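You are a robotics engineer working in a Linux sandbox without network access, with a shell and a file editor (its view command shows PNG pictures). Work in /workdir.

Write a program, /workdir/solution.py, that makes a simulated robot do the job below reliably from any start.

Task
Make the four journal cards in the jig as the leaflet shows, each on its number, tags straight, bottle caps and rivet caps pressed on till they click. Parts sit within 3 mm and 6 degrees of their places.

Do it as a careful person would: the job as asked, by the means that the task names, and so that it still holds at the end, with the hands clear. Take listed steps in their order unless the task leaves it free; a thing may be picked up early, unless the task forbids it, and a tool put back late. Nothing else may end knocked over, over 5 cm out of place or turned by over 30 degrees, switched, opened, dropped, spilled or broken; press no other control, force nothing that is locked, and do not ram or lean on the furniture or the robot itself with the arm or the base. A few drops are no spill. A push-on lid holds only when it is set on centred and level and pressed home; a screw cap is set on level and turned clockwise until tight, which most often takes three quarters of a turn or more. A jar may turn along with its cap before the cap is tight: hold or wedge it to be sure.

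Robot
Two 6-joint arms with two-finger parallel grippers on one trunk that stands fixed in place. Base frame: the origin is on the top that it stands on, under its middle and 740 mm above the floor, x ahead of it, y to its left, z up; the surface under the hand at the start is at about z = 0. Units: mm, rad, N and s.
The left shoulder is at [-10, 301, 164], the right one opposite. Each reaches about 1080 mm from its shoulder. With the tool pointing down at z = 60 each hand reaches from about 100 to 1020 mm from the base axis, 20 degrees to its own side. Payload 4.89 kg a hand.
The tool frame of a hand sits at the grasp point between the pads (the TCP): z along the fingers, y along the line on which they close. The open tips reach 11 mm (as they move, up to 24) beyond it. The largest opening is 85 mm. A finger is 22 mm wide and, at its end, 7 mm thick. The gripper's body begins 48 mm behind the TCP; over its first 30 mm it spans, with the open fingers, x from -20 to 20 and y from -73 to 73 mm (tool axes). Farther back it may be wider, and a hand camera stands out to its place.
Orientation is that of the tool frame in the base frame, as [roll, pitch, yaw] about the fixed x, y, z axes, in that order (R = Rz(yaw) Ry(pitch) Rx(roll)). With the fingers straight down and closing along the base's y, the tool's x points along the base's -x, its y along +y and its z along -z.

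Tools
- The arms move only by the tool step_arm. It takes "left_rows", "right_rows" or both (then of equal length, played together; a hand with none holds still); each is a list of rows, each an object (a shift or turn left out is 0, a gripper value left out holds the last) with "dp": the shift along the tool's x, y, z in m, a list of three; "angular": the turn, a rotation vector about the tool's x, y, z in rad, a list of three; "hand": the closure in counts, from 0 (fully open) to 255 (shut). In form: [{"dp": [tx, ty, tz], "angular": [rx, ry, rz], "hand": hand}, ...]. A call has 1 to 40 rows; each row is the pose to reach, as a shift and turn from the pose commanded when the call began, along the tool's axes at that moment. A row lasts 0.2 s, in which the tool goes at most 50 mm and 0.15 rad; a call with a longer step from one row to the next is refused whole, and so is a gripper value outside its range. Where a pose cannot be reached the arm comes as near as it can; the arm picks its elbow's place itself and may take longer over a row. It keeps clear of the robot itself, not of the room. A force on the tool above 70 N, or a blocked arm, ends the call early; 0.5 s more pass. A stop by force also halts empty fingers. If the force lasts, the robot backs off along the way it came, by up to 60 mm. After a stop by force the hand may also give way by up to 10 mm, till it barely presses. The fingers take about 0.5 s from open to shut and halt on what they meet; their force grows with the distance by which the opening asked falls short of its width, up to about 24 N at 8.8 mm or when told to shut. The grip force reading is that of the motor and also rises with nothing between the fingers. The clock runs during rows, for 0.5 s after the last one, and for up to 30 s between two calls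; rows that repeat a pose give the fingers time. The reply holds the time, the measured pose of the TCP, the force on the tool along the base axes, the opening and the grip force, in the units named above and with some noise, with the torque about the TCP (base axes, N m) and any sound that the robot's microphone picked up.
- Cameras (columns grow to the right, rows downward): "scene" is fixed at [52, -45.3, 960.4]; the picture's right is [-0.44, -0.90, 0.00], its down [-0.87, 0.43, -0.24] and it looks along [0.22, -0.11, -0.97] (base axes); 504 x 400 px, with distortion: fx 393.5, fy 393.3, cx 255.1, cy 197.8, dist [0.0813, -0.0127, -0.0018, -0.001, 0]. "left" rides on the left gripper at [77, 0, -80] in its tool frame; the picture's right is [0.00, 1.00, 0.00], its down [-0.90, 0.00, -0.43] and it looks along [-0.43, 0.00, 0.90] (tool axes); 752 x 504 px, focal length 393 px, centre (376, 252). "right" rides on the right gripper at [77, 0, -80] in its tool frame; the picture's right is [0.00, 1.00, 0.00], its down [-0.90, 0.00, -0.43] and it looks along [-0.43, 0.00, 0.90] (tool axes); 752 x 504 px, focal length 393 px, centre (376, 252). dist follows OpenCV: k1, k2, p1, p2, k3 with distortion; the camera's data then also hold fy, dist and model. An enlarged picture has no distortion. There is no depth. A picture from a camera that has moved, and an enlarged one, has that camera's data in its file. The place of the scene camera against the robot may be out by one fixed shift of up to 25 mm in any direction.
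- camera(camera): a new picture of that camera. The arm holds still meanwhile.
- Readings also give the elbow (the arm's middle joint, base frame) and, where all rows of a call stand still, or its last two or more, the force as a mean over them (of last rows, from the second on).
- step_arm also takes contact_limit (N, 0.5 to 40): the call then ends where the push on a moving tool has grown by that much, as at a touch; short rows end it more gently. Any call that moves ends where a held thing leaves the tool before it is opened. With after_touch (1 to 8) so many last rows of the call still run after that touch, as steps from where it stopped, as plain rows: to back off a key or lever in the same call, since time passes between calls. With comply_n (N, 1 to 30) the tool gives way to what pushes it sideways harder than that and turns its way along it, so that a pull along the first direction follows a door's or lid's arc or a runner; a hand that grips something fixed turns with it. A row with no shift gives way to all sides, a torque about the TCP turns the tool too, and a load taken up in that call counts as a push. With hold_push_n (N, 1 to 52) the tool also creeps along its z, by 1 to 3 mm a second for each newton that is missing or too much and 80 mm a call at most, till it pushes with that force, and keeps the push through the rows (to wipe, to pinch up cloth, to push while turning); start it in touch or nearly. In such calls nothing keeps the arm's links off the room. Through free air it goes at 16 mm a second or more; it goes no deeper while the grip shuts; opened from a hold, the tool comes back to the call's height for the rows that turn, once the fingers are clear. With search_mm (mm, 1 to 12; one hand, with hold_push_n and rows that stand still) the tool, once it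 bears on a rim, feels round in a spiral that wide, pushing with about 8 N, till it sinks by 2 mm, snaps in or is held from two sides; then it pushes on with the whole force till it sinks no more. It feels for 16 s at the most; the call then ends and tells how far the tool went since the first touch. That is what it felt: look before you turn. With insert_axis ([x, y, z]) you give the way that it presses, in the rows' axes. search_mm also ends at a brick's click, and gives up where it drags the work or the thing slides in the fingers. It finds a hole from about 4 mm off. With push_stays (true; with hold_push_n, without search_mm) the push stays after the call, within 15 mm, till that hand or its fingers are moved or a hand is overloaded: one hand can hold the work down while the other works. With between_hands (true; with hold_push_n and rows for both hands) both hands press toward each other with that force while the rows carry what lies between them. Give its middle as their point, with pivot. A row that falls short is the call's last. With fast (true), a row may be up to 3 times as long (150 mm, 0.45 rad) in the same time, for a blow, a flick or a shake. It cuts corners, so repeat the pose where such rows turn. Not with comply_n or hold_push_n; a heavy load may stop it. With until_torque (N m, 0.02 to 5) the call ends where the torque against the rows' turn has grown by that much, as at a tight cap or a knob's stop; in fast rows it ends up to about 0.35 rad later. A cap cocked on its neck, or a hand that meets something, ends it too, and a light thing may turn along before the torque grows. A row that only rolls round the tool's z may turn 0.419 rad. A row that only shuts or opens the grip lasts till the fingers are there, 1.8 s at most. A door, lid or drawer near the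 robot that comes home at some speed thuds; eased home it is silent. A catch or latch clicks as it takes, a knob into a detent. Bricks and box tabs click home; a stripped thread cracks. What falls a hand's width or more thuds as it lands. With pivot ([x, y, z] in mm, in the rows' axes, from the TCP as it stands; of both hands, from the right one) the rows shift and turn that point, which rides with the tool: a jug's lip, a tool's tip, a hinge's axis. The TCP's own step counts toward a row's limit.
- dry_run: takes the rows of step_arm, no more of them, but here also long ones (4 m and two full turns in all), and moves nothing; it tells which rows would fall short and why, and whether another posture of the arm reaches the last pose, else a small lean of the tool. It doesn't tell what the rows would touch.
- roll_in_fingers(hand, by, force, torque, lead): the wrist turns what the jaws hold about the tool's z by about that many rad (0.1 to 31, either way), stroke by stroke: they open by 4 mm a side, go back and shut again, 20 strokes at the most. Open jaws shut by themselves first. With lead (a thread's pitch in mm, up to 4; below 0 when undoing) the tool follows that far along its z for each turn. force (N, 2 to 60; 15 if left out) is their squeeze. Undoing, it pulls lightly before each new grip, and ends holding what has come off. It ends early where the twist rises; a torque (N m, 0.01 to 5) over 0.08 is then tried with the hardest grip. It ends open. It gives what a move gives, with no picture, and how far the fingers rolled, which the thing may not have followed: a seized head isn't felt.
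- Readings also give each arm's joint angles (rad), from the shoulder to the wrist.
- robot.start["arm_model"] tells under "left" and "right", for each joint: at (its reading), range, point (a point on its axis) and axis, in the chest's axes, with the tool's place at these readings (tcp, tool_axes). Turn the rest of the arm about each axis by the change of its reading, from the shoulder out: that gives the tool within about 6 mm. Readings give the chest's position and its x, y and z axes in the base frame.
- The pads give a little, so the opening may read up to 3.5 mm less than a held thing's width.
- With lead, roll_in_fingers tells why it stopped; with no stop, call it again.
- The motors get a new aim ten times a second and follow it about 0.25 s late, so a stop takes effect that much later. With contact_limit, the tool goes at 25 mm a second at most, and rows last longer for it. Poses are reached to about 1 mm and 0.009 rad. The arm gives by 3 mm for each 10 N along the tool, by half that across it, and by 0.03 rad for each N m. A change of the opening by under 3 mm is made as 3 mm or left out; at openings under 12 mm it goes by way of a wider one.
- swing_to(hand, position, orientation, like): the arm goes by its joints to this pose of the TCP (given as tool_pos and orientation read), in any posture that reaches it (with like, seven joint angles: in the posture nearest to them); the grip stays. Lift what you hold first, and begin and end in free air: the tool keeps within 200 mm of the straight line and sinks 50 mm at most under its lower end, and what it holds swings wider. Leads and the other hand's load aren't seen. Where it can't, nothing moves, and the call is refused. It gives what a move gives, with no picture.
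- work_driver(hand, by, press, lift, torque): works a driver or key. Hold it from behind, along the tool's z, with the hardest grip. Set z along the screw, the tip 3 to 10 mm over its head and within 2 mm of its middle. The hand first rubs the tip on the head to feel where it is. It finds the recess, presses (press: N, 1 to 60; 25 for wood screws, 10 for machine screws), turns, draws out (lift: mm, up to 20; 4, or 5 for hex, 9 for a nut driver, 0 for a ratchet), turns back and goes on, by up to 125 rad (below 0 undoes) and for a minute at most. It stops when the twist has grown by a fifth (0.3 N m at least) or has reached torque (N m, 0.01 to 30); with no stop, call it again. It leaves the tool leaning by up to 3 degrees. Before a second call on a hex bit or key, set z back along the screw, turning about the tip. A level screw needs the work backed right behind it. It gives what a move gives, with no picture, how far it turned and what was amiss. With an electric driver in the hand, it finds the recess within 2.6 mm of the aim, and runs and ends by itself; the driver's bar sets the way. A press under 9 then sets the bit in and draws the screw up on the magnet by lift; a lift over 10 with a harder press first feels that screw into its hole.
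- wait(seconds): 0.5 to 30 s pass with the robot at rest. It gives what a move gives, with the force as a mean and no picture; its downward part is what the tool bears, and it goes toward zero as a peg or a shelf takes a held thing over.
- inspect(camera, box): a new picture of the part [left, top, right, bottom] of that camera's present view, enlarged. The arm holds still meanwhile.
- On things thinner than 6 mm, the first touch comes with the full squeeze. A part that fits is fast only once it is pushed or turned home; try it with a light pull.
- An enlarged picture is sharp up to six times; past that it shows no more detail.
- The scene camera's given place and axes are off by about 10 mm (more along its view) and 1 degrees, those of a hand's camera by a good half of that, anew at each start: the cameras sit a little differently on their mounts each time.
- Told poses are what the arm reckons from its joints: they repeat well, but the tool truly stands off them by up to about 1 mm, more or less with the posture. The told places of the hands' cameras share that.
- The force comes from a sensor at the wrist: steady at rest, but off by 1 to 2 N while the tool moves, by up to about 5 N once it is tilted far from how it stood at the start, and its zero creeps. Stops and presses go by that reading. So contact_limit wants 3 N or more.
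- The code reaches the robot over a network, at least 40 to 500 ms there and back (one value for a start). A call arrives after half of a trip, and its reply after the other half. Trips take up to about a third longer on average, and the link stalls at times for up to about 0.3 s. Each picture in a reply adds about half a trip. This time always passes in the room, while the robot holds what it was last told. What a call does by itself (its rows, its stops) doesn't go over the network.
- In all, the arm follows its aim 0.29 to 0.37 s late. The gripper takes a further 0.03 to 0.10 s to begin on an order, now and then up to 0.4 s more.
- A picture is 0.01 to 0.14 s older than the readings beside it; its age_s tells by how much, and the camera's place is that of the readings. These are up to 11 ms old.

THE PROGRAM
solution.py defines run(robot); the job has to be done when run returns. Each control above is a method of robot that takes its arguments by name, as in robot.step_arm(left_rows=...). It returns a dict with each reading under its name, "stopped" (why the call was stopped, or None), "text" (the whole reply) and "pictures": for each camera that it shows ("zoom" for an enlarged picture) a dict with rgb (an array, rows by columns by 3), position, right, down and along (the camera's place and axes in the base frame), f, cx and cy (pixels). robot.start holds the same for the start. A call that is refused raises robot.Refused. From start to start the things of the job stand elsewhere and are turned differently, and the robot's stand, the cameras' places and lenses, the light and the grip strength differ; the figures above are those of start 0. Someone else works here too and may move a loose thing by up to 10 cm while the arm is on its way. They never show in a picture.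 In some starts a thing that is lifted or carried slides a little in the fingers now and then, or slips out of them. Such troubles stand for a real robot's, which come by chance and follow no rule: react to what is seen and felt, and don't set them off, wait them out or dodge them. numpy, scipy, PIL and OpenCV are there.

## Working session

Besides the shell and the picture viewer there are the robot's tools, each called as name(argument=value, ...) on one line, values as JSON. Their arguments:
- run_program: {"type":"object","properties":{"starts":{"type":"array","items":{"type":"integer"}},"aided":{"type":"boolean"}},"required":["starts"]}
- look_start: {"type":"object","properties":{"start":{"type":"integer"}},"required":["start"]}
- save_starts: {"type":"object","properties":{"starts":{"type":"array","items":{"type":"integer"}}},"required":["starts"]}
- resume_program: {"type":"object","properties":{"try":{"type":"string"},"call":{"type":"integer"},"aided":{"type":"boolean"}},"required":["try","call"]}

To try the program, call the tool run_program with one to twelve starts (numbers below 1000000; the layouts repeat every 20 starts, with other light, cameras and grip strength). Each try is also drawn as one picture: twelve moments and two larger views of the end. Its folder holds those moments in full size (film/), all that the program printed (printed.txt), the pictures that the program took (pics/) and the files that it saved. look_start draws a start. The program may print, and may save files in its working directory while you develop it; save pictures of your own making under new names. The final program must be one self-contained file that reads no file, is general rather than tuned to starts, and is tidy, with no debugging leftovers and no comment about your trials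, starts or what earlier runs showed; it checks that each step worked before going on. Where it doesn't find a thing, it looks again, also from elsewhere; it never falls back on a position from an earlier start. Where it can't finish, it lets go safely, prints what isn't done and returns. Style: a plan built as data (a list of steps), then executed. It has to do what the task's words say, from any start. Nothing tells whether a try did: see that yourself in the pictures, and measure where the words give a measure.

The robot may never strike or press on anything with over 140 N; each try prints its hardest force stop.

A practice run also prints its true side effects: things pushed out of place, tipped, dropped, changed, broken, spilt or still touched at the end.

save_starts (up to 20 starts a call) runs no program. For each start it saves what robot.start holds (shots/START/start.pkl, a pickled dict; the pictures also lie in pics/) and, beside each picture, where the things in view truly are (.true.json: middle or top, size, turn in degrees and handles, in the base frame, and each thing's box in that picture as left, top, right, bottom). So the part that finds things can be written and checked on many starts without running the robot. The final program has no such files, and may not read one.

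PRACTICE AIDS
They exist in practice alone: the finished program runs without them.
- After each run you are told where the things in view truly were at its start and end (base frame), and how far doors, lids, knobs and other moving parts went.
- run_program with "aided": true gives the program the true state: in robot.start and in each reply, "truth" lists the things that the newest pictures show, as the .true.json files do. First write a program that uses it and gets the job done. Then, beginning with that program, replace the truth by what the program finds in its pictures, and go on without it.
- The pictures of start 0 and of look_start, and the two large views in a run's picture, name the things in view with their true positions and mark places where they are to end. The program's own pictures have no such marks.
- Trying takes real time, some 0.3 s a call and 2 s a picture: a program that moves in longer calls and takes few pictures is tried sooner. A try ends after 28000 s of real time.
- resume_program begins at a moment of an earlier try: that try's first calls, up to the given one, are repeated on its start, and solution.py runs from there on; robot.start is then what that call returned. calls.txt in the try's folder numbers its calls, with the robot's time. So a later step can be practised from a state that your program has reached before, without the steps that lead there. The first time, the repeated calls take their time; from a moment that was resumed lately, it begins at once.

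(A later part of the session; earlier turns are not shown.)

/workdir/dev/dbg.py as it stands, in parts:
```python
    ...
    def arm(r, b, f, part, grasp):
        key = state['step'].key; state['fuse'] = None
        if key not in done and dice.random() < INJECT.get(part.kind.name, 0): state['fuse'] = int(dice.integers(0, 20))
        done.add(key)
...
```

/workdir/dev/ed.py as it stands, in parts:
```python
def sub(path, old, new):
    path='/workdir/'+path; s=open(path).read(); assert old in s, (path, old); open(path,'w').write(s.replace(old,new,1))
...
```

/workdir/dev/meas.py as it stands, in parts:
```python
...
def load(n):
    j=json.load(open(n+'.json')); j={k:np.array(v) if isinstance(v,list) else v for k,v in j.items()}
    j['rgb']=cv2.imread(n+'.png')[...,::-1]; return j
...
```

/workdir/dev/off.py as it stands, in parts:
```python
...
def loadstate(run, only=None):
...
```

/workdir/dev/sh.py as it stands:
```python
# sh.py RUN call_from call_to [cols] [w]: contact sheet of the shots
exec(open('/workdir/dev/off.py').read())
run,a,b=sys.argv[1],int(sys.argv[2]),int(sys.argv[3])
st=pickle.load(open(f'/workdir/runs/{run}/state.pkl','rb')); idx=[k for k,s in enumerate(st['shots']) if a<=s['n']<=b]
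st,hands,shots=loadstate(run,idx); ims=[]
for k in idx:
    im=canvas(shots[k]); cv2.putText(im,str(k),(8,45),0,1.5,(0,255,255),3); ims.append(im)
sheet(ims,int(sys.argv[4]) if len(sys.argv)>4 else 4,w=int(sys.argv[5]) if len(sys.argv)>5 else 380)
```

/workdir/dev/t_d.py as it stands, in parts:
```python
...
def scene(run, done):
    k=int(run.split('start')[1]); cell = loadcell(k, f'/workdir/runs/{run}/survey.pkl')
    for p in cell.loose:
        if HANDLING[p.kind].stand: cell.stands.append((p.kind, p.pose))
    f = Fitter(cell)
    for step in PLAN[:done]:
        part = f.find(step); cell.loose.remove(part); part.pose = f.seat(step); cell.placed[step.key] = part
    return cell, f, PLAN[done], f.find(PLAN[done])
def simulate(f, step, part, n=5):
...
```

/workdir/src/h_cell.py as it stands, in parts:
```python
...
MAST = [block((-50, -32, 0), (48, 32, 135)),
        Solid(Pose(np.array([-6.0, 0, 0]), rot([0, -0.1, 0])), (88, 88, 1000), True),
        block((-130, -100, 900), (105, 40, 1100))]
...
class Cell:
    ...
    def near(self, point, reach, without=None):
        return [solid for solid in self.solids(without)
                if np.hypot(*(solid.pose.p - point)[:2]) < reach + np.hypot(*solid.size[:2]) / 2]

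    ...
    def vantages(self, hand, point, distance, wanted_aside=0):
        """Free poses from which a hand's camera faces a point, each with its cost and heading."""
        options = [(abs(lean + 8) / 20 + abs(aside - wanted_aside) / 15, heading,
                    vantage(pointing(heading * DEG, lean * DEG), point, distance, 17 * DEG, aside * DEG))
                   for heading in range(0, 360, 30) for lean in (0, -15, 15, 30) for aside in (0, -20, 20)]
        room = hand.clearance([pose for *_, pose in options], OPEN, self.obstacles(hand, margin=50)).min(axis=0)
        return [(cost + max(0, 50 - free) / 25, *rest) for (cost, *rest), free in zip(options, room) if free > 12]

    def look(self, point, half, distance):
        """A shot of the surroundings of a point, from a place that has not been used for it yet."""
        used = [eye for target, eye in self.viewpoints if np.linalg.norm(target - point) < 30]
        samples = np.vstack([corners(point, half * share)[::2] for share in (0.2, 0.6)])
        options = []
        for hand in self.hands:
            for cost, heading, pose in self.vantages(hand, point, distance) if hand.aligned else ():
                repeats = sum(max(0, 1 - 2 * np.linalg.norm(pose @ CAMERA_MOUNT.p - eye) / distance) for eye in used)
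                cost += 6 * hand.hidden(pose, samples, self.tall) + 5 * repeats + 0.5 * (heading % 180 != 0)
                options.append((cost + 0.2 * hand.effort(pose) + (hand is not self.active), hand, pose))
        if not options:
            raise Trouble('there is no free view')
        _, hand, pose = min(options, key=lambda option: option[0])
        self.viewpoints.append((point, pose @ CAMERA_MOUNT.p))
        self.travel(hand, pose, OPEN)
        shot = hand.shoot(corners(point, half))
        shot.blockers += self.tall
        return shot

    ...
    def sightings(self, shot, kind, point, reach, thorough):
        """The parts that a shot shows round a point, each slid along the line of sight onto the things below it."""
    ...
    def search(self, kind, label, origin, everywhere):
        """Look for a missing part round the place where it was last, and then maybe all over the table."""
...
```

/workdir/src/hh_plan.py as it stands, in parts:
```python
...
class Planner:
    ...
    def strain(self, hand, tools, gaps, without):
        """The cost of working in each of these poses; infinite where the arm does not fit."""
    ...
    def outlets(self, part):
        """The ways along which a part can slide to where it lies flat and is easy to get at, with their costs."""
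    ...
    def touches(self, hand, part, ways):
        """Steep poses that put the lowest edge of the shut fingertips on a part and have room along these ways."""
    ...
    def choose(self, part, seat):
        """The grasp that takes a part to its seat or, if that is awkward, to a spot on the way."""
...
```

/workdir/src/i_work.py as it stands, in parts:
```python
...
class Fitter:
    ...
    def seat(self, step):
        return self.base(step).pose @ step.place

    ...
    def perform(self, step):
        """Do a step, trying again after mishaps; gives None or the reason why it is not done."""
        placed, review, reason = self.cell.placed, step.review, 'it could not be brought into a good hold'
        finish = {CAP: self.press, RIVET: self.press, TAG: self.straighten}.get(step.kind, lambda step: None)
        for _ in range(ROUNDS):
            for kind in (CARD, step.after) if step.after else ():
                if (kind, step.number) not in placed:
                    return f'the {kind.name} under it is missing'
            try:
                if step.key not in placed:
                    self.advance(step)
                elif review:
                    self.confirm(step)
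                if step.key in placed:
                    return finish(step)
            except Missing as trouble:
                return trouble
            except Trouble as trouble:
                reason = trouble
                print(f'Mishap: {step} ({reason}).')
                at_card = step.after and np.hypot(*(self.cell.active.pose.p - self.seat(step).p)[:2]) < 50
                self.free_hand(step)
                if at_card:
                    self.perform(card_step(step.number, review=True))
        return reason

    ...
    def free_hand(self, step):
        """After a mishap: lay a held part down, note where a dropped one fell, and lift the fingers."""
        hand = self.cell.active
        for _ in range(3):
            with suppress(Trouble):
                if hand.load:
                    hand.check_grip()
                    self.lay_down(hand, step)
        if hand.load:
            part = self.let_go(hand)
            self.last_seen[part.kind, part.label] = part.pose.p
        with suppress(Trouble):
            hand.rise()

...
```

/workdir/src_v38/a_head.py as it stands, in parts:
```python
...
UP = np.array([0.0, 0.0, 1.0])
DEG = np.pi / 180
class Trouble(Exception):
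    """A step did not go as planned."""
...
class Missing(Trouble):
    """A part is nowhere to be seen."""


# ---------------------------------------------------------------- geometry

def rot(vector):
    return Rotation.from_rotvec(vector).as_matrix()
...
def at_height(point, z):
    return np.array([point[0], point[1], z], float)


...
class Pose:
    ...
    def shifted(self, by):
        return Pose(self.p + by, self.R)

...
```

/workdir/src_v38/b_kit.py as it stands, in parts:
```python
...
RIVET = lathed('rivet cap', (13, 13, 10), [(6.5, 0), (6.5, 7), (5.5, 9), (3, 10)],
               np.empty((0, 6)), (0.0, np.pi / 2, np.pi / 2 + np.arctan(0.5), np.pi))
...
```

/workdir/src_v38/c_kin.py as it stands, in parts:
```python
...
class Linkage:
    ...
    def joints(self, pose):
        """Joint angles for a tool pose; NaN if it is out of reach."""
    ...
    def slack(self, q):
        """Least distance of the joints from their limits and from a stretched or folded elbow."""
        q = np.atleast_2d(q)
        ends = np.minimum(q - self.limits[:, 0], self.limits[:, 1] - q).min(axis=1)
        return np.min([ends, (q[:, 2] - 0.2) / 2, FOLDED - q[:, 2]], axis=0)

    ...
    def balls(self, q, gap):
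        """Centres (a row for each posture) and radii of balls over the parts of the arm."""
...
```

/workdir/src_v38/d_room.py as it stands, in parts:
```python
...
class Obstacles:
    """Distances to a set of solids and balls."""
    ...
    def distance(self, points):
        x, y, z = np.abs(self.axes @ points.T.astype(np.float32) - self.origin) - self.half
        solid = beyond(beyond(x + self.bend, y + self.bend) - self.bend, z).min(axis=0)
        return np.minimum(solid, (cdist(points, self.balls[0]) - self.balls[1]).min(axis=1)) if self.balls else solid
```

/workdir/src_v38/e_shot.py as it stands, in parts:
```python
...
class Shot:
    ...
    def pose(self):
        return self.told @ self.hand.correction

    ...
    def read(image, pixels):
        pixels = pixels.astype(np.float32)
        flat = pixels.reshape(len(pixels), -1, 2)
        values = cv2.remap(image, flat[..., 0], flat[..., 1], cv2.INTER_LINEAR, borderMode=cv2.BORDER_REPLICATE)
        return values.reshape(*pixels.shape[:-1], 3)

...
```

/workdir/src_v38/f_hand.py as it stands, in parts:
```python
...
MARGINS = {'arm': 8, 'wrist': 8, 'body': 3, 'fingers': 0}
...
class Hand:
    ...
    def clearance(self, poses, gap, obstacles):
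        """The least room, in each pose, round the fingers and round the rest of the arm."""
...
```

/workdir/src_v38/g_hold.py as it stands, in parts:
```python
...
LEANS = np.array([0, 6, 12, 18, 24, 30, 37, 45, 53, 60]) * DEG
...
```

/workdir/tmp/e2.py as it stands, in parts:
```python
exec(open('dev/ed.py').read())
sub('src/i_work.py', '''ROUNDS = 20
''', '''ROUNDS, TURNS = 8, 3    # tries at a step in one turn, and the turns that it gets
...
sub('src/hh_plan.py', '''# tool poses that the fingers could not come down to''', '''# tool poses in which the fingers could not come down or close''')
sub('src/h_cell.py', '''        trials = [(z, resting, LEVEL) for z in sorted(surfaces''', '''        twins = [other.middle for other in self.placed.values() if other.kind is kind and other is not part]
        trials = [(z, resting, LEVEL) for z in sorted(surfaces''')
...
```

```bash
cd /workdir && grep -A8 -B3 "^\[533 1105s\]    heard snap" runs/036_start114/log.txt | cut -c1-170; grep "END.*rivet" runs/036_start114/log.txt; echo; grep -A22 "^\[341 662s\]    heard snap" runs/037_start130/log.txt | grep -v "not in the" | cut -c1-200 | head -16;  echo; grep -A14 -B6 "^\[318 723s\]    heard snap" runs/037_start133/log.txt | grep -v "not in the"| cut -c1-200; echo;  grep -A12 -B3 "^\[657 1236s\]    heard snap" runs/039_start148/log.txt | cut -c1-170
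```

```text
[530 1098s]   base card 5 [ 381.23 -514.55   20.  ] yaw -89.9 tilt 0.0 moved [-0.33  0.31 -0.  ] share 1.0 shots [135, 136]
[530 1098s]   gauge d_tool [ 0.75 -0.36 -0.  ] rot [0.01 0.   1.1 ] shares [0.83, 0.77, 0.43, 0.39, 0.44] shot 136 carried [ 367.19 -524.95   57.8 ] yaw -90.9 tilt 0.2  T
[532 1103s]   feel 4.5 True settled [-0.26 -0.08  0.2 ] 1 end [0.14 0.52 0.7 ] z 53.3 F [0.1 1.1 1. ]
[533 1105s]    heard snap
[535 1107s]   seated True [ 0.05 -0.42  1.9 ] yaw 0.2 tilt 0.0 share 0.93 shot 137  TRUE brass rivet cap [631.0, -759.0, 5.0] yaw -12.0 tilt 0
[538 1114s]   feel 20 True settled [-0.04  0.26 -0.53] 1 end [ 0.56  0.16 14.17] z 61.2 F [-0.5  0.9  2.1]
[539 1116s] == rivet cap on card 3 
[543 1126s]   locate True rivet cap [  85.41 -765.34   -0.  ] yaw 0.0 tilt 0.0 was [  85.54 -765.46    4.  ] shares [0.88, 0.88, 0.64] 52 shots [138, 139]  TRUE brass riv
[543 1126s]   choose right cost 3.9 lean 6 cam down yaw 70 depth -0.0 at 2 open 21 grounded direct [  85.41 -765.34   -0.  ] cpu 1.4
[547 1134s]   locate True rivet cap [  85.3  -765.08   -0.  ] yaw 0.0 tilt 0.0 was [  85.41 -765.34   -0.  ] shares [0.88, 0.88, 0.69] 52 shots [140, 141]  TRUE brass riv
[549 1141s]   feel 4 True settled [ 0.18 -0.37  0.16] 1 end [ 0.35 -0.39  3.59] z 24.9 F [-0.1  0.2  0.7]
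[551 1144s]   pinched gap 12.9
[633 1366s] END brass rivet cap [274.0, -525.0, 31.0] yaw -169.0 tilt 0 [26.0, 36.0]
[633 1366s] END brass rivet cap [367.0, -415.0, 31.0] yaw 141.0 tilt 0 [26.0, 36.0]

[341 662s]    heard snap
[343 665s] == card 5 review
[346 668s]    LANDED navy bottle cap [381.0, -495.0, 30.0] yaw -90.0 tilt 0 [26.0, 34.0]
[348 675s]   locate True card 5 [ 379.69 -514.83   20.  ] yaw -90.0 tilt 0.0 was [ 379.94 -513.72   20.  ] shares [0.78, 0.78, 0.74] 9 shots [101, 102]  TRUE number five card [381.0, -515.0, 26.0] yaw
[348 675s]   seated True [ 0.55 -0.41  0.  ] yaw -0.2 tilt 0.0 share 0.74 shot 102  TRUE number five card [381.0, -515.0, 26.0] yaw -90.0 tilt 0
[354 692s]   locate True bottle cap [ 379.47 -495.18   26.  ] yaw -0.6 tilt 0.0 was [ 379.78 -495.84   26.  ] shares [0.71, 0.69, 0.66] 25 shots [104, 105]  TRUE navy bottle cap [381.0, -495.0, 30.0] 
[354 692s]   search found bottle cap [ 379.47 -495.18   26.  ] yaw -0.6 tilt 0.0  TRUE navy bottle cap [381.0, -495.0, 30.0] yaw -90.0 tilt 0 shot 105
[354 692s]   seated True [ 0.35 -0.22 -0.  ] yaw 89.4 tilt 0.0 share 0.71 shot 105  TRUE navy bottle cap [381.0, -495.0, 30.0] yaw -90.0 tilt 0
[354 692s]   seated True [ 0.35 -0.22 -0.  ] yaw 89.4 tilt 0.0 share 0.71 shot 105  TRUE navy bottle cap [381.0, -495.0, 30.0] yaw -90.0 tilt 0
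[357 699s]   feel 20 True settled [ 0.1   0.53 -0.03] 1 end [ 0.9   0.23 12.17] z 57.2 F [0.3 0.3 2.6]
[358 701s] == bottle cap on card 3 
[358 701s]   choose right cost 2.2 lean 6 cam down yaw -0 depth -1.8 at -0 open 39  direct [ 247.14 -703.07   15.  ] cpu 0.2
[362 706s]   locate True bottle cap [ 247.51 -702.94   15.  ] yaw -90.0 tilt 0.0 was [ 247.14 -703.07   15.  ] shares [0.76, 0.76, 0.74] 13 shots [106, 107]  TRUE navy bottle cap [248.0, -703.0, 19.0]
[369 717s]   feel 4 False settled [ 0.57 -0.46 -0.25] 6 end [-0.28 -0.36 -0.11] z 37.7 F [-0.7  0.1 -0.5]
[370 719s]   pinched gap 29.2
[376 725s]    INJECTED drop of bottle cap at [292.1, -408.3, 89.1] 

[312 712s]   gauge d_tool [-0.61 -0.45 -0.  ] rot [-0.    0.   -0.24] shares [0.84, 0.87, 0.89] shot 93 carried [ 381.18 -494.56   59.7 ] yaw -89.2 tilt 0.2  TRUE navy bottle cap [381.0, -494.0, 64.0]
[316 716s]    INJECTED drop of bottle cap at [381.4, -493.2, 56.9] 
[318 723s]    heard snap
[319 725s] == card 5 review
[321 728s]    LANDED navy bottle cap [382.0, -494.0, 32.0] yaw -79.0 tilt 0 [28.0, 36.0]
[323 736s]   locate True card 5 [ 381.7  -513.97   20.  ] yaw -90.0 tilt 0.0 was [ 381.44 -514.04   20.  ] shares [0.92, 0.87, 0.87] 3 shots [94, 95]  TRUE number five card [382.0, -514.0, 26.0] yaw -
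[323 736s]   seated True [-0.3   0.43 -0.  ] yaw 0.0 tilt 0.0 share 0.92 shot 95  TRUE number five card [382.0, -514.0, 26.0] yaw -90.0 tilt 0
[329 751s]   locate True bottle cap [ 382.44 -493.62   26.  ] yaw -1.7 tilt 0.0 was [ 381.4  -494.57   26.  ] shares [0.75, 0.74, 0.74] 25 shots [97, 98]  TRUE navy bottle cap [382.0, -494.0, 32.0] ya
[329 751s]   search found bottle cap [ 382.44 -493.62   26.  ] yaw -1.7 tilt 0.0  TRUE navy bottle cap [382.0, -494.0, 32.0] yaw -79.0 tilt 0 shot 98
[329 751s]   seated True [-0.35  0.76  0.  ] yaw 88.3 tilt 0.0 share 0.75 shot 98  TRUE navy bottle cap [382.0, -494.0, 32.0] yaw -79.0 tilt 0
[329 751s]   seated True [-0.35  0.76  0.  ] yaw 88.3 tilt 0.0 share 0.75 shot 98  TRUE navy bottle cap [382.0, -494.0, 32.0] yaw -79.0 tilt 0
[332 760s]   feel 20 True settled [0.01 0.37 0.67] 1 end [ 0.51 -0.23 14.27] z 59.3 F [-1.3  0.   2.5]
[333 761s] == bottle cap on card 3 
[333 761s]   choose right cost 2.1 lean 6 cam up yaw -178 depth -1.8 at -0 open 39  direct [ 278.04 -696.33   15.  ] cpu 0.2
[337 766s]   locate True bottle cap [ 278.16 -696.55   15.  ] yaw -88.5 tilt 0.0 was [ 278.04 -696.33   15.  ] shares [0.69, 0.66, 0.66] 13 shots [99, 100]  TRUE navy bottle cap [278.0, -697.0, 19.0] 
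[339 772s]   feel 4 False settled [ 0.12  0.02 -0.45] 1 end [ 0.67 -0.55 -0.81] z 37.0 F [-0.4  0.   0.7]
[340 775s]   pinched gap 29.1

[645 1218s]   gauge d_tool [-0.7   1.18  0.08] rot [-0.06  0.   -0.52] shares [0.91, 0.53, 0.91, 0.38, 0.36] shot 172 carried [ 278.41 -413.35   57.52] yaw 30.6 tilt 0.3 
[651 1227s]   feel 4.5 False settled [-0.35 -0.1  -0.08] 5 end [0.25 0.6  0.62] z 53.8 F [ 0.4 -0.8  2.6]
[654 1230s]   seated True [-1.1   0.54  1.9 ] yaw 120.5 tilt 0.0 share 0.82 shot 173  TRUE brass rivet cap [275.0, -415.0, 33.0] yaw 14.0 tilt 0
[657 1236s]    heard snap
[657 1236s] !! TROUBLE Trouble the left arm does not reach down there | gap 0.0 at [ 274.9 -415.9   58.9]
[659 1239s] == card 3 review
[663 1252s]   locate True card 3 [ 290.63 -404.08   20.  ] yaw -90.0 tilt 0.0 was [ 290.3 -404.4   20. ] shares [0.72, 0.72, 0.72] 13 shots [174, 175]  TRUE number three 
[663 1252s]   seated True [-0.1   0.89  0.  ] yaw -0.1 tilt 0.0 share 0.72 shot 175  TRUE number three card [290.0, -405.0, 26.0] yaw -90.0 tilt 0
[666 1260s]   feel 20 True settled [-0.14  0.58 -0.23] 1 end [ 0.16  0.38 12.37] z 59.4 F [0.5 1.2 3.2]
[667 1262s] == rivet cap on card 9 
[673 1279s]   locate True rivet cap [ 442.14 -665.3    -0.  ] yaw 0.1 tilt 0.0 was [ 440.76 -665.89    4.  ] shares [0.95, 0.95, 0.68] 52 shots [176, 177]  TRUE brass riv
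[673 1279s]   choose right cost 2.4 lean 0 cam down yaw 60 depth -0.0 at 2 open 21 grounded direct [ 442.14 -665.3    -0.  ] cpu 1.6
[677 1287s]   locate True rivet cap [ 441.93 -665.01   -0.  ] yaw 0.1 tilt 0.0 was [ 442.14 -665.3    -0.  ] shares [0.94, 0.94, 0.75] 52 shots [178, 179]  TRUE brass riv
[679 1294s]   feel 4 True settled [ 0.28 -0.06  0.01] 1 end [ 0.48 -0.76  3.61] z 23.9 F [0.5 1.  1.5]
[681 1296s]   pinched gap 12.7
[686 1304s]   base card 9 [ 289.61 -514.47   20.  ] yaw -90.1 tilt 0.0 moved [ 0.32 -0.08  0.  ] share 1.0 shots [180, 181]
```

```bash
cd /workdir && python dev/sh.py 039_start159 697 736; grep -h "rivet cap \[ *59[0-9]\|rivet cap \[ *60[0-9]" runs/0[23][0-9]_start{19,39,119,139}/log.txt 2>/dev/null | cut -c1-120 | head -5; python - <<'EOF'
import pickle
st=pickle.load(open('/workdir/runs/039_start159/state.pkl','rb'))
seen=set()
for k,s in enumerate(st['shots']):
    for t in s['truth'] or []:
        if 'rivet' in t['name'] and 'centre' in t and tuple(t['centre']) not in seen:
            seen.add(tuple(t['centre']))
            if t['centre'][0]>490: print(k, s['n'], t['centre'], t.get('tilt'))
EOF
```

```text
[1089 1942s]   locate True rivet cap [ 600.67 -400.36   -0.  ] yaw -0.6 tilt 0.0 was [ 599.54 -398.5     4.  ] shares [0
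[1093 1950s]   locate True rivet cap [ 600.84 -400.77    0.  ] yaw -0.5 tilt 0.0 was [ 600.67 -400.36   -0.  ] shares [0
[676 1297s]   locate True rivet cap [ 600.33 -400.42   -0.  ] yaw -0.3 tilt 0.0 was [ 600.39 -402.49    4.  ] shares [0.
[680 1324s]   locate False rivet cap [ 600.33 -400.42   -0.  ] yaw -0.3 tilt 0.0 was [ 600.33 -400.42   -0.  ] shares [0
[687 1346s]   locate True rivet cap [ 600.85 -400.31   -0.  ] yaw -0.3 tilt 0.0 was [ 600.42 -400.48    0.  ] shares [0.
```

View /workdir/tmp/a.png

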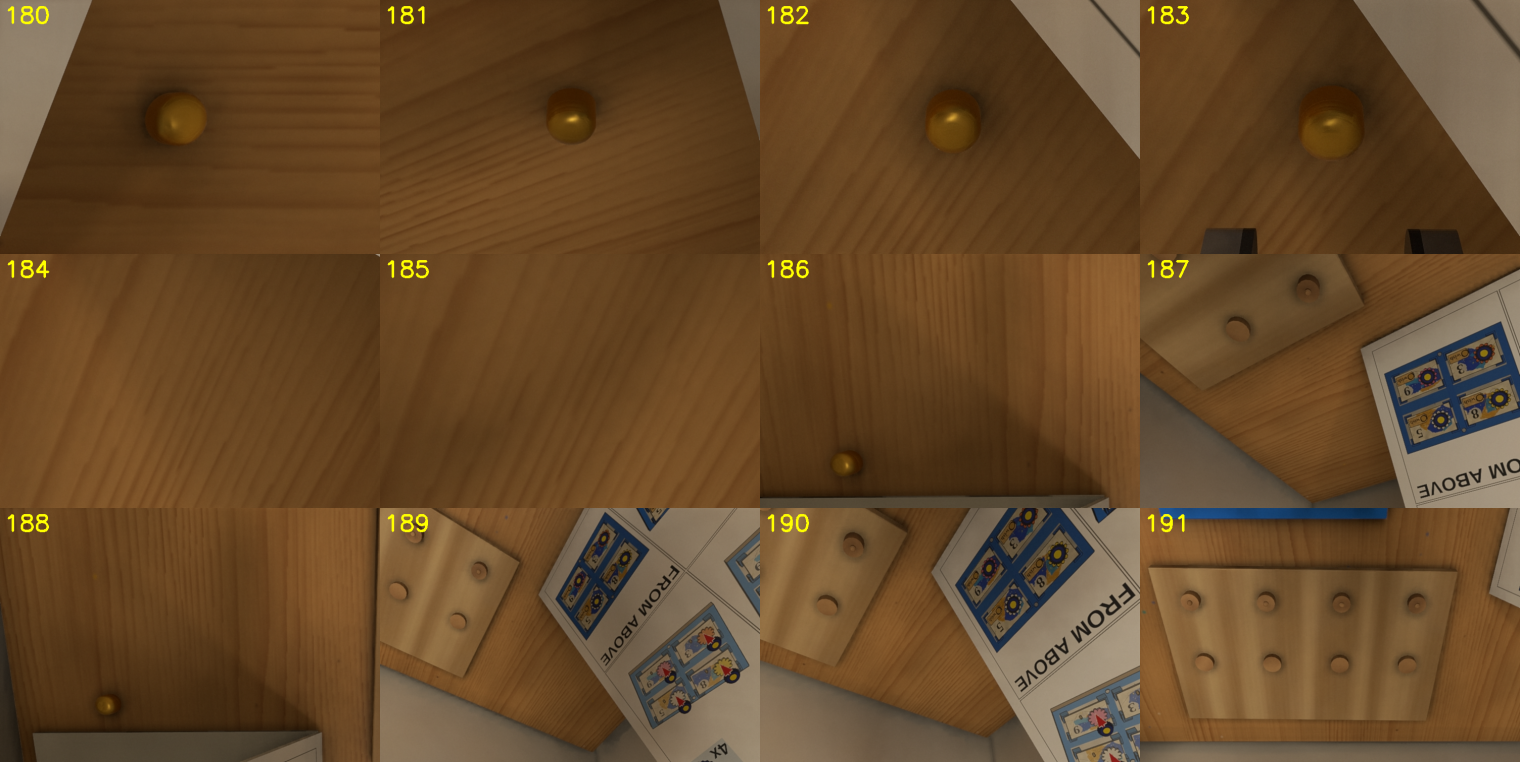

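```bash
cd /workdir && grep "back wall" runs/039_start159/log.txt; cat > tmp/t.py <<'EOF'
exec(open('/workdir/dev/t_d.py').read().split("if __name__")[0])
run='039_start159'
cell, f, step, part = scene(run, 19); cell.loose.remove(part)
st, hands, shots = loadstate(run, (186,188))
for i in (186,188):
    s=shots[i]; s.blockers += cell.tall
    r=list(cell.sightings(s, RIVET, np.array([600,-401,0.]), 100, True))
    print(i, s.pose.p, [q.pose.p.round().tolist() for q in r])
for s in cell.tall[len(MAST):]: print(s.pose.p, s.size)
part.pose=r[0].pose; part.rough=False; cell.loose.append(part)
print([len(cell.vantages(h, part.middle, d)) for h in cell.hands for d in (180,240,300,380,430)])
part.pose=Pose(at_height(r[0].pose.p,0))
simulate(f, step, part)
EOF
python tmp/t.py
```

```text
[40 81s] back wall 723.8999988306983 side [ 399.   -537.27    0.  ] leaflet [ 517.21 -127.77    0.  ] shot 15
186 [ 519.16 -407.    223.57] [[664.0, -360.0, 0.0], [664.0, -359.0, 0.0]]
188 [ 506.06 -408.8   260.58] [[664.0, -360.0, 0.0], [664.0, -360.0, 0.0]]
[ 399.   -737.27    0.  ] (400, 3000, 1500)
[ 606.48 -127.77  119.1 ] (297.0, 424.0, 10)
[1134.41    0.      0.  ] [ 821.03 4000.   1500.  ]
[ 414.49 1120.62    0.  ] [ 528.97 1758.77  125.  ]
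[ 578.09 1125.62    0.  ] [ 201.76 1748.77  280.  ]
[0, 0, 8, 24, 26, 0, 0, 6, 17, 16]
   FAIL neither hand can get at the rivet cap 11.4s
```

```bash
cd /workdir && cat src/c_kin.py && cat >> tmp/t.py <<'EOF'
pl=f.planner
outs=pl.outlets(part); print([(round(c,1), w.round().tolist()) for c,w in outs])
for hand in cell.hands:
    obstacles = cell.obstacles(hand, cell.near(part.pose.p, 260, part))
    for shares in ((0,),(0,0.5,1)):
        T=pl.touches(hand, part, np.outer(shares, outs[0][1]))
        c=hand.clearance([t.shifted(2*UP) for t in T[:4]],0,obstacles)
        print(hand.side, shares, c.T.round(1).tolist(), [(round(180-t.tilt/DEG), t.R[:,2].round(2).tolist()) for t in T[:2]], pl.strain(hand, T[:6], (0,), part))
EOF
python tmp/t.py | tail -6
```

```text
# ---------------------------------------------------------------- the arm's shape

UPPER_ARM, FOREARM, WRIST_REACH, TOOL_LENGTH = 425.0, 392.0, 100.0, 242.0
SHOULDER_SIDE, FOREARM_SIDE, WRIST_SIDE = 138.0, 7.0, 134.0
FOLDED = 2.8
OPEN = 85.0
PAD_WIDTH, PAD_THICKNESS = 22.0, 7.0
CAMERA_MOUNT = Pose(np.array([77.0, 0.0, -80.0]),
                    rot([0, -25.5 * DEG, 0]) @ turn(np.pi / 2))


def tip_reach(gap):
    """How far the fingertips stand beyond the TCP at an opening."""
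    return np.sqrt(57.15 ** 2 - (gap / 2 - 5.5) ** 2) - 32.85


def hand_balls(gap):
    """Balls (x, y, z, radius) in the tool frame over the hand's body, and over its fingers."""
    tip, half = tip_reach(gap), gap / 2
    body = [(0, 0, z, 41) for z in (-135, -115)]
    body += [(80, y, z, 22) for y in (-8, 8) for z in (-95, -108)]
    body += [(-41, y, z, 16) for y in (-9, 9) for z in (-88, -110)]
    fingers = []
    for side in (-1, 1):
        knuckle, elbow = np.array([55 + gap / 12, tip - 80 - gap / 8]), np.array([half + 26, tip - 44])
        body += [(0, side * 22, z, 23) for z in (-72, -90)]
        for x in (-1, 1):
            body += [(6 * x, side * y, z, 9) for y, z in np.linspace(knuckle, elbow, 4)]
            body += [(13 * x, side * y, z, 7) for y, z in np.linspace((13, -70), (half + 8, tip - 37), 5)[1:]]
        for x in (-1, 0, 1):
            fingers += [(7.5 * x, side * (half + 3.5), tip - 3.5, 3.5)]
            fingers += [(11 * x, side * (half + out), tip, 0) for out in (0, PAD_THICKNESS)]
            fingers += [(5 * x, side * (half + 6), tip - back, 6.5) for back in (12, 22, 32)]
    return np.array(body, float), np.array(fingers, float)


class Linkage:
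    """Kinematics of one arm; the left one is the mirror image of the right one."""

    def __init__(self, model, chest):
        self.base = np.array(chest, float) + model['point'][0]
        self.mirror = np.array([1.0, model['axis'][0][2], 1.0]).round()
        self.limits = np.delete(np.array(model['range'], float), 2, axis=0)

    def joints(self, pose):
        """Joint angles for a tool pose; NaN if it is out of reach."""
        x, z = pose.R[:, 0] * self.mirror, pose.R[:, 2] * self.mirror
        wrist = (pose.p - self.base) * self.mirror - TOOL_LENGTH * z
        radius = np.hypot(wrist[0], wrist[1])
        if radius < WRIST_SIDE + 5:
            return np.full(6, np.nan)
        pan = np.arctan2(wrist[1], wrist[0]) - np.arcsin(WRIST_SIDE / radius)
        c, s = np.cos(pan), np.sin(pan)
        frame = np.array([[c, s, 0], [-s, c, 0], [0, 0, 1]])
        x, z, wrist = frame @ x, frame @ z, frame @ wrist
        slope = np.arctan2(-z[0], -z[2])
        a = np.array([np.cos(slope), 0, -np.sin(slope)])
        out, up = wrist[0] - WRIST_REACH * a[0], wrist[2] - WRIST_REACH * a[2]
        bend = (out ** 2 + up ** 2 - UPPER_ARM ** 2 - FOREARM ** 2) / (2 * UPPER_ARM * FOREARM)
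        if abs(bend) > 1:
            return np.full(6, np.nan)
        elbow = np.arccos(bend)
        lift = np.arctan2(out, up) - np.arctan2(FOREARM * np.sin(elbow), UPPER_ARM + FOREARM * bend)
        b = np.array([z[1] * a[2], z[2] * a[0] - z[0] * a[2], -z[1] * a[0]])
        return np.array([pan, lift, elbow, lift + elbow - slope, np.arccos(z[1]),
                         np.arctan2(-x @ b, -x @ a)])

    def slack(self, q):
        """Least distance of the joints from their limits and from a stretched or folded elbow."""
        q = np.atleast_2d(q)
        ends = np.minimum(q - self.limits[:, 0], self.limits[:, 1] - q).min(axis=1)
        return np.min([ends, (q[:, 2] - 0.2) / 2, FOLDED - q[:, 2]], axis=0)

    def frames(self, q):
        """Shoulder axis, elbow, wrist joints, wrist axis, TCP and tool axes for rows of angles."""
        q = np.atleast_2d(q)[:, :, None]
        zero = 0 * q[:, 0]
        u = np.hstack([np.cos(q[:, 0]), np.sin(q[:, 0]), zero])
        v = np.hstack([-np.sin(q[:, 0]), np.cos(q[:, 0]), zero])
        bent, slope = q[:, 1] + q[:, 2], q[:, 1] + q[:, 2] - q[:, 3]
        elbow = UPPER_ARM * (np.sin(q[:, 1]) * u + np.cos(q[:, 1]) * UP) + FOREARM_SIDE * v
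        first = elbow + FOREARM * (np.sin(bent) * u + np.cos(bent) * UP)
        a = np.cos(slope) * u - np.sin(slope) * UP
        second = first + (WRIST_SIDE - FOREARM_SIDE) * v
        z = np.cos(q[:, 4]) * v + np.sin(q[:, 4]) * np.cross(v, a)
        x = -np.cos(q[:, 5]) * a - np.sin(q[:, 5]) * np.cross(z, a)
        tcp = second + WRIST_REACH * a + TOOL_LENGTH * z
        v, a, x, z = (w * self.mirror for w in (v, a, x, z))
        elbow, first, second, tcp = (w * self.mirror + self.base for w in (elbow, first, second, tcp))
        return v, elbow, first, second, a, tcp, np.stack([x, np.cross(z, x), z], axis=-1)

    def poses(self, q):
        return [Pose(p, R) for p, R in zip(*self.frames(q)[-2:])]

    def balls(self, q, gap):
        """Centres (a row for each posture) and radii of balls over the parts of the arm."""
        v, elbow, first, second, a, tcp, axes = self.frames(q)
        z, base = axes[:, :, 2], self.base + 0 * v
        shoulder, knee = base + SHOULDER_SIDE * v, elbow + (SHOULDER_SIDE - FOREARM_SIDE) * v

        def rods(*spans):
            centres = [one + t * (two - one) for one, two, _, n in spans for t in np.linspace(0, 1, n)]
            return np.stack(centres, axis=1), np.array([r for _, _, r, n in spans for _ in range(n)])

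        body, fingers = ((tcp[:, None] + np.einsum('nij,mj->nmi', axes, b[:, :3]), b[:, 3]) for b in hand_balls(gap))
        root = shoulder + 0.25 * (knee - shoulder)
        return {'column': rods((base - 150 * UP, base, 58, 1), (base - 95 * UP, base - 25 * UP, 77, 3),
                               (base, shoulder, 64, 3), (shoulder, root, 58, 3)),
                'arm': rods((root, knee, 56, 7), (knee, elbow + 15 * v, 58, 3), (elbow, first, 41, 9)),
                'wrist': rods((first - 20 * v, second, 42, 5),
                              (second - 12 * a, second + (WRIST_REACH + 10) * a, 42, 5),
                              (tcp - (TOOL_LENGTH + 20) * z, tcp - 160 * z, 42, 4)),
                'body': body, 'fingers': fingers}
   FAIL neither hand can get at the rivet cap 10.8s
[(np.float64(5.3), [-71.0, -71.0, 0.0]), (np.float64(5.5), [-116.0, -31.0, 0.0]), (np.float64(5.9), [-104.0, -60.0, 0.0]), (np.float64(6.1), [-85.0, -85.0, 0.0]), (np.float64(12.5), [20.0, 0.0, 0.0]), (np.float64(12.5), [19.0, 5.0, 0.0]), (np.float64(12.5), [17.0, 10.0, 0.0]), (np.float64(12.5), [14.0, 14.0, 0.0]), (np.float64(12.5), [10.0, 17.0, 0.0]), (np.float64(12.5), [5.0, 19.0, 0.0]), (np.float64(12.5), [0.0, 20.0, 0.0]), (np.float64(12.5), [-5.0, 19.0, 0.0])]
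right (0,) [[11.6, -15.9], [11.8, -16.6], [11.7, -16.7], [11.5, -16.7]] [(23, [0.39, 0.05, -0.92]), (16, [0.28, 0.06, -0.96])] [inf inf inf inf inf inf]
right (0, 0.5, 1) [[11.8, -22.3], [11.7, -22.5], [11.7, -22.3], [11.8, -22.9]] [(56, [0.8, -0.19, -0.56]), (57, [0.81, -0.2, -0.55])] [inf inf inf inf inf inf]
left (0,) [[11.8, -10.0], [11.7, -10.7], [11.8, -10.5], [11.9, -11.6]] [(58, [0.84, 0.13, -0.52]), (54, [0.8, 0.12, -0.59])] [inf inf inf inf inf inf]
left (0, 0.5, 1) [[11.7, -19.6], [11.9, -19.8], [11.8, -20.2], [11.8, -20.5]] [(58, [0.84, -0.13, -0.53]), (56, [0.82, -0.14, -0.55])] [inf inf inf inf inf inf]
```

```bash
cd /workdir && cat > tmp/t2.py <<'EOF'
exec(open('/workdir/dev/t_d.py').read().split("if __name__")[0])
run='039_start159'
cell, f, step, part = scene(run, 19)
part.pose=Pose(np.array([664.,-360,0])); part.rough=False
pl=f.planner
outs=pl.outlets(part)
def detail(hand, tool):
    q=hand.arm.joints(tool); B=hand.arm.balls(q,0); out=[]
    S=[*cell.tall, *cell.near(part.pose.p,260,part)]
    for name in MARGINS:
        c,r=B[name]; d=np.array([Obstacles([s]).distance(c[0])-r for s in S])-MARGINS[name]
        i,j=np.unravel_index(d.argmin(), d.shape); out.append(f'{name} {d.min():.0f} (solid {i} ball {j})')
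    return out, round(200*hand.arm.slack(q)[0]-12)
for top in (60,70,80):
  LEANS[-1]=top*DEG
  for hand in cell.hands:
    obstacles = cell.obstacles(hand, cell.near(part.pose.p, 260, part))
    T=pl.touches(hand, part, np.outer((0,), outs[0][1]))
    c=hand.clearance([t.shifted(2*UP) for t in T[:1]],0,obstacles)
    print(top, hand.side, c.T.round(1).tolist(), [(round(180-t.tilt/DEG), t.R[:,2].round(2).tolist()) for t in T[:1]], detail(hand, T[0]))
EOF
python tmp/t2.py
```

```text
60 right [[11.7, -15.5]] [(25, [0.41, 0.04, -0.91])] (['arm 5 (solid 3 ball 18)', 'wrist -15 (solid 3 ball 0)', 'body -16 (solid 4 ball 1)', 'fingers 10 (solid 8 ball 20)'], 78)
60 left [[11.8, -10.2]] [(60, [0.86, 0.13, -0.5])] (['arm 14 (solid 4 ball 18)', 'wrist -1 (solid 4 ball 0)', 'body -12 (solid 8 ball 4)', 'fingers 10 (solid 8 ball 32)'], -10)
70 right [[11.4, -16.2]] [(17, [0.29, 0.04, -0.95])] (['arm 6 (solid 3 ball 18)', 'wrist -17 (solid 4 ball 13)', 'body -16 (solid 4 ball 0)', 'fingers 9 (solid 8 ball 14)'], 142)
70 left [[11.7, -10.7]] [(54, [0.8, 0.13, -0.59])] (['arm 21 (solid 4 ball 18)', 'wrist 7 (solid 4 ball 0)', 'body -11 (solid 4 ball 29)', 'fingers 10 (solid 8 ball 32)'], -9)
80 right [[11.6, -16.6]] [(24, [0.41, 0.06, -0.91])] (['arm 4 (solid 3 ball 18)', 'wrist -16 (solid 3 ball 0)', 'body -17 (solid 4 ball 1)', 'fingers 10 (solid 8 ball 2)'], 104)
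80 left [[11.6, -11.0]] [(56, [0.82, 0.12, -0.56])] (['arm 19 (solid 4 ball 18)', 'wrist 4 (solid 4 ball 0)', 'body -11 (solid 4 ball 29)', 'fingers 10 (solid 8 ball 32)'], -9)
```

```bash
cd /workdir && cat > dev/t_map.py <<'EOF'
exec(open('/workdir/dev/t_d.py').read().split("if __name__")[0])
run, xs, ys = sys.argv[1], eval(sys.argv[2]), eval(sys.argv[3])
cell, f, step, part = scene(run, 19)
for y in ys:
    row=[]
    for x in xs:
        part.pose=Pose(np.array([x,y,0.])); part.rough=False
        try:
            g=f.planner.choose(part, f.seat(step)); row.append(f"{g.hand.side[0]}{'D' if g.goal else 'H' if g.haul is not None else 'R'}{g.cost:3.0f}")
        except Trouble: row.append('  -- ')
        row[-1]+= ' ' if any(cell.vantages(h, part.middle, 240) for h in cell.hands) else '*'
    print(y, *row, flush=True)
EOF
(python dev/t_map.py 039_start159 "570,600,630,660,690,710" "-352,-370,-400" > tmp/m1.txt &) ; python dev/t_map.py 039_start159 "570,600,630,660,690,710" "-440,-480,-520" > tmp/m2.txt; sleep 20; cat tmp/m1.txt tmp/m2.txt; python - <<'EOF'
import pickle
s=pickle.load(open('/workdir/shots/0/start.pkl','rb'))
print(s['arm_model']['right']['range'], s['arm_model']['left']['range'])
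EOF
```

```text
-352 lH 11  lH 11  lH  8    -- *   -- *   -- *
-440 rD 10  rD 11  rD 12  rR 14  rH 13    -- *
-480 rR  8  rR  8  rR  9  rR 12* rR 14* rH 25*
-520 rR 11  rR 13  rH  6  rH  9* rH 20*   -- *
[[-2.96706, 2.96706], [-1.65806, 1.95477], [0.0, 0.0], [0.03491, 2.86234], [-1.15192, 4.76475], [-2.96706, 2.96706], [-3.05433, 3.05433]] [[-2.96706, 2.96706], [-1.65806, 1.95477], [0.0, 0.0], [0.03491, 2.86234], [-1.15192, 4.76475], [-2.96706, 2.96706], [-3.05433, 3.05433]]
```

```bash
cd /workdir && cat > dev/moves.py <<'EOF'
import glob, re, numpy as np, sys
n=0; M=[]
for r in sorted(glob.glob('/workdir/runs/0[23]*_start*/log.txt')):
    L=open(r).read().split('\n')
    if not any('rivet cap on card 9' in l for l in L): continue
    n+=1; last=None; clean=True
    for l in L:
        if '] == ' in l and 'review' not in l: clean=True; last=None
        if 'INJECTED' in l or 'Dropped' in l or 'landing' in l or 'dragged' in l: clean=False
        m=re.search(r'locate False (.*?) \[(.*?)\]',l)
        if m and last is None: last=(m[1],np.array(m[2].split(),float))
        m=re.search(r'search found (.*?) \[(.*?)\].*?tilt (\S+)',l)
        if m and clean and last:
            p=np.array(m[2].split(),float); d=np.hypot(*(p-last[1])[:2])
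            if d>8: M.append((r.split('/')[-2], m[1], last[1][:2].round().tolist(), p.round().tolist(), round(d), m[3]))
            last=None; clean=False
print(n, len(M))
seen=set()
for m in M:
    k=(m[0].split('start')[1], m[4]//8)
    if k not in seen: print(*m)
    seen.add(k)
EOF
python dev/moves.py | cut -c1-120 | head -60
```

```text
85 14
021_start2 rivet cap [594.0, -395.0] [585.0, -397.0, 12.0] 9 0.0
021_start2 rivet cap [364.0, -228.0] [264.0, -111.0, 12.0] 155 0.0
033_start11 tag [404.0, -222.0] [417.0, -249.0, 9.0] 30 27.1
033_start5 rivet cap [332.0, -576.0] [276.0, -425.0, 26.0] 160 0.0
034_start2 rivet cap [276.0, -225.0] [594.0, -401.0, -0.0] 363 0.0
035_start0 rivet cap [451.0, -228.0] [451.0, -133.0, -0.0] 95 0.0
035_start11 rivet cap [483.0, -483.0] [445.0, -395.0, -0.0] 95 0.0
035_start17 tag [277.0, -128.0] [271.0, -83.0, 29.0] 45 180.0
035_start6 rivet cap [271.0, -455.0] [360.0, -423.0, 9.0] 94 0.0
036_start102 rivet cap [473.0, -248.0] [486.0, -175.0, -0.0] 75 0.0
036_start105 rivet cap [421.0, -672.0] [450.0, -590.0, 9.0] 87 0.0
037_start131 tag [360.0, -515.0] [414.0, -415.0, 19.0] 113 44.5
037_start131 rivet cap [484.0, -483.0] [445.0, -575.0, -0.0] 100 0.0
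039_start152 rivet cap [173.0, -199.0] [205.0, -131.0, -0.0] 75 0.0
```

```bash
cd /workdir && cat tmp/m1.txt; awk '/== card 3/,/== card 9/' runs/039_start153/log.txt | grep -v "is not in the fingers" | cut -c1-220 | sed -n '6,12p'; grep -n "== \(card\|daisy\)" runs/039_start153/log.txt | grep -v review | cut -c1-100 | head -20; n=$(grep -m1 "search found card 3" runs/039_start153/log.txt | sed 's/^\[\([0-9]*\).*/\1/'); python dev/sh.py 039_start153 $((n-6)) $((n+2))
```

```text
-352 lH 11  lH 11  lH  8    -- *   -- *   -- *
-370 lH  4  lH  5  lH  6    -- *   -- *   -- *
[111 247s]    INJECTED drop of card 3 at [333.9, -404.3, 95.2] 
[114 258s]    LANDED number three card [346.0, -404.0, 29.0] yaw -90.0 tilt 26 [12.0, 46.0]
[118 265s]   locate True card 3 [ 348.83 -403.05   24.34] yaw -89.9 tilt 26.1 was [ 349.67 -406.51   12.  ] shares [0.88, 0.87, 0.87] 97 shots [40, 41]  TRUE number three card [346.0, -404.0, 29.0] yaw -90.0 tilt 26
[118 265s]   search found card 3 [ 348.83 -403.05   24.34] yaw -89.9 tilt 26.1  TRUE number three card [346.0, -404.0, 29.0] yaw -90.0 tilt 26 shot 41
[118 265s] !! TROUBLE Trouble neither hand can get at the card 3 | gap 84.8 at [ 333.5 -379.2  159.8]
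[122 292s]   locate True card 3 [ 349.05 -403.11   24.26] yaw -89.8 tilt 26.1 was [ 348.83 -403.05   24.34] shares [0.85, 0.84, 0.84] 47 shots [42, 43]  TRUE number three card [346.0, -404.0, 29.0] yaw -90.0 tilt 26
[122 292s] !! TROUBLE Trouble neither hand can get at the card 3 | gap 84.8 at [ 348.8 -371.6  171.8]
5:[59 140s] == card 8 
14:[76 186s] == card 5 
23:[94 217s] == card 3 
50:[142 390s] == card 9 
71:[187 477s] == card 3 
89:[219 627s] == card 3 
107:[252 792s] == daisy on card 8 
164:[413 1210s] == daisy on card 5 
173:[434 1243s] == daisy on card 3 
175:[434 1243s] == daisy on card 9 
184:[451 1277s] == daisy on card 8 
242:[606 1773s] == daisy on card 3 
244:[606 1773s] == daisy on card 8 
302:[746 2278s] == daisy on card 3 
```

View /workdir/tmp/a.png

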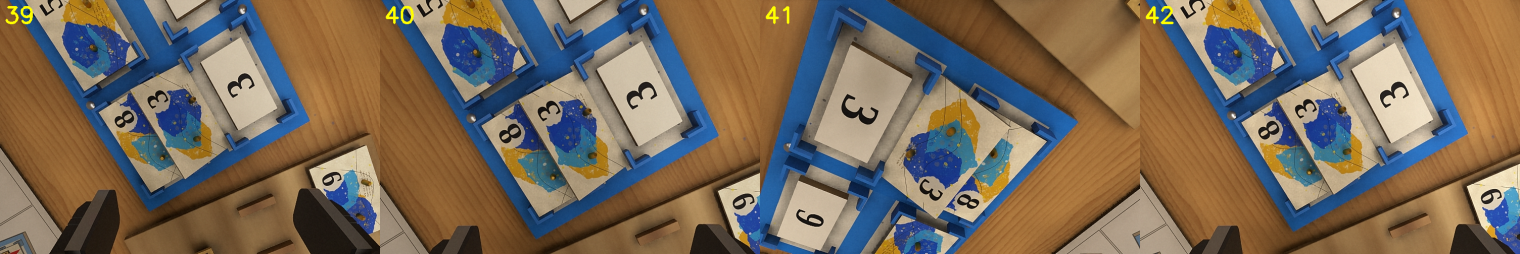

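```bash
cd /workdir && cat > tmp/e3.py <<'EOF'
exec(open('dev/ed.py').read())
sub('src/h_cell.py', '''        if not options:
            raise Trouble('there is no free view')
''', '''        if not options and distance < 400:
            return self.look(point, half, distance + 50)
        if not options:
            raise Trouble('there is no free view')
''')
sub('src/a_head.py', '''    """A part is nowhere to be seen."""

''', '''    """A part is nowhere to be seen."""


SETBACKS = Trouble, ValueError, cv2.error       # the last two come of fits that have too little to go on

''')
sub('src/i_work.py', '''            except Trouble as trouble:
                reason = trouble
''', '''            except SETBACKS as trouble:
                reason = trouble
''')
sub('src/i_work.py', '''        for _ in range(3):
            with suppress(Trouble):
                if hand.load:
''', '''        for _ in range(3):
            with suppress(*SETBACKS):
                if hand.load:
''')
sub('src/i_work.py', '''    except Trouble as trouble:
        faults = {'all''', '''    except SETBACKS as trouble:
        faults = {'all''')
EOF
python tmp/e3.py && ./build.sh final && sed -n 15,36p solution.py && awk 'length>120' solution.py | wc -l; cat > tmp/t3.py <<'EOF'
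exec(open('/workdir/dev/t_d.py').read().split("if __name__")[0])
cell, f, step, part = scene('039_start159', 19)
for p in ((660,-480),(690,-480),(690,-520),(664,-360)):
    print(p, [[len(cell.vantages(h, np.array([*p,5.]), d)) for h in cell.hands] for d in (240,290,340,390)])
EOF
python tmp/t3.py; cat tmp/m1.txt
```

```text
2081 solution.py

UP = np.array([0.0, 0.0, 1.0])
DEG = np.pi / 180


class Trouble(Exception):
    """A step did not go as planned."""


class Dropped(Trouble):
    """A carried part has left the fingers."""


class Missing(Trouble):
    """A part is nowhere to be seen."""


SETBACKS = Trouble, ValueError, cv2.error       # the last two come of fits that have too little to go on


# ---------------------------------------------------------------- geometry

0
(660, -480) [[0, 0], [1, 1], [4, 4], [9, 6]]
(690, -480) [[0, 0], [0, 0], [2, 2], [7, 5]]
(690, -520) [[0, 0], [1, 0], [1, 1], [3, 3]]
(664, -360) [[0, 0], [8, 6], [17, 13], [24, 17]]
-352 lH 11  lH 11  lH  8    -- *   -- *   -- *
-370 lH  4  lH  5  lH  6    -- *   -- *   -- *
```

```bash
cd /workdir && pgrep -af t_map; cat tmp/m1.txt; timeout 500 python dev/t_map.py 039_start159 "600,630,660,690,710" "-400," 2>&1 | tail -8
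```

```text
-352 lH 11  lH 11  lH  8    -- *   -- *   -- *
-370 lH  4  lH  5  lH  6    -- *   -- *   -- *
-400 lR  8  rD 15  lH  6    -- *   -- *   -- *
-400 rD 15  lH  6    -- *   -- *   -- *
```

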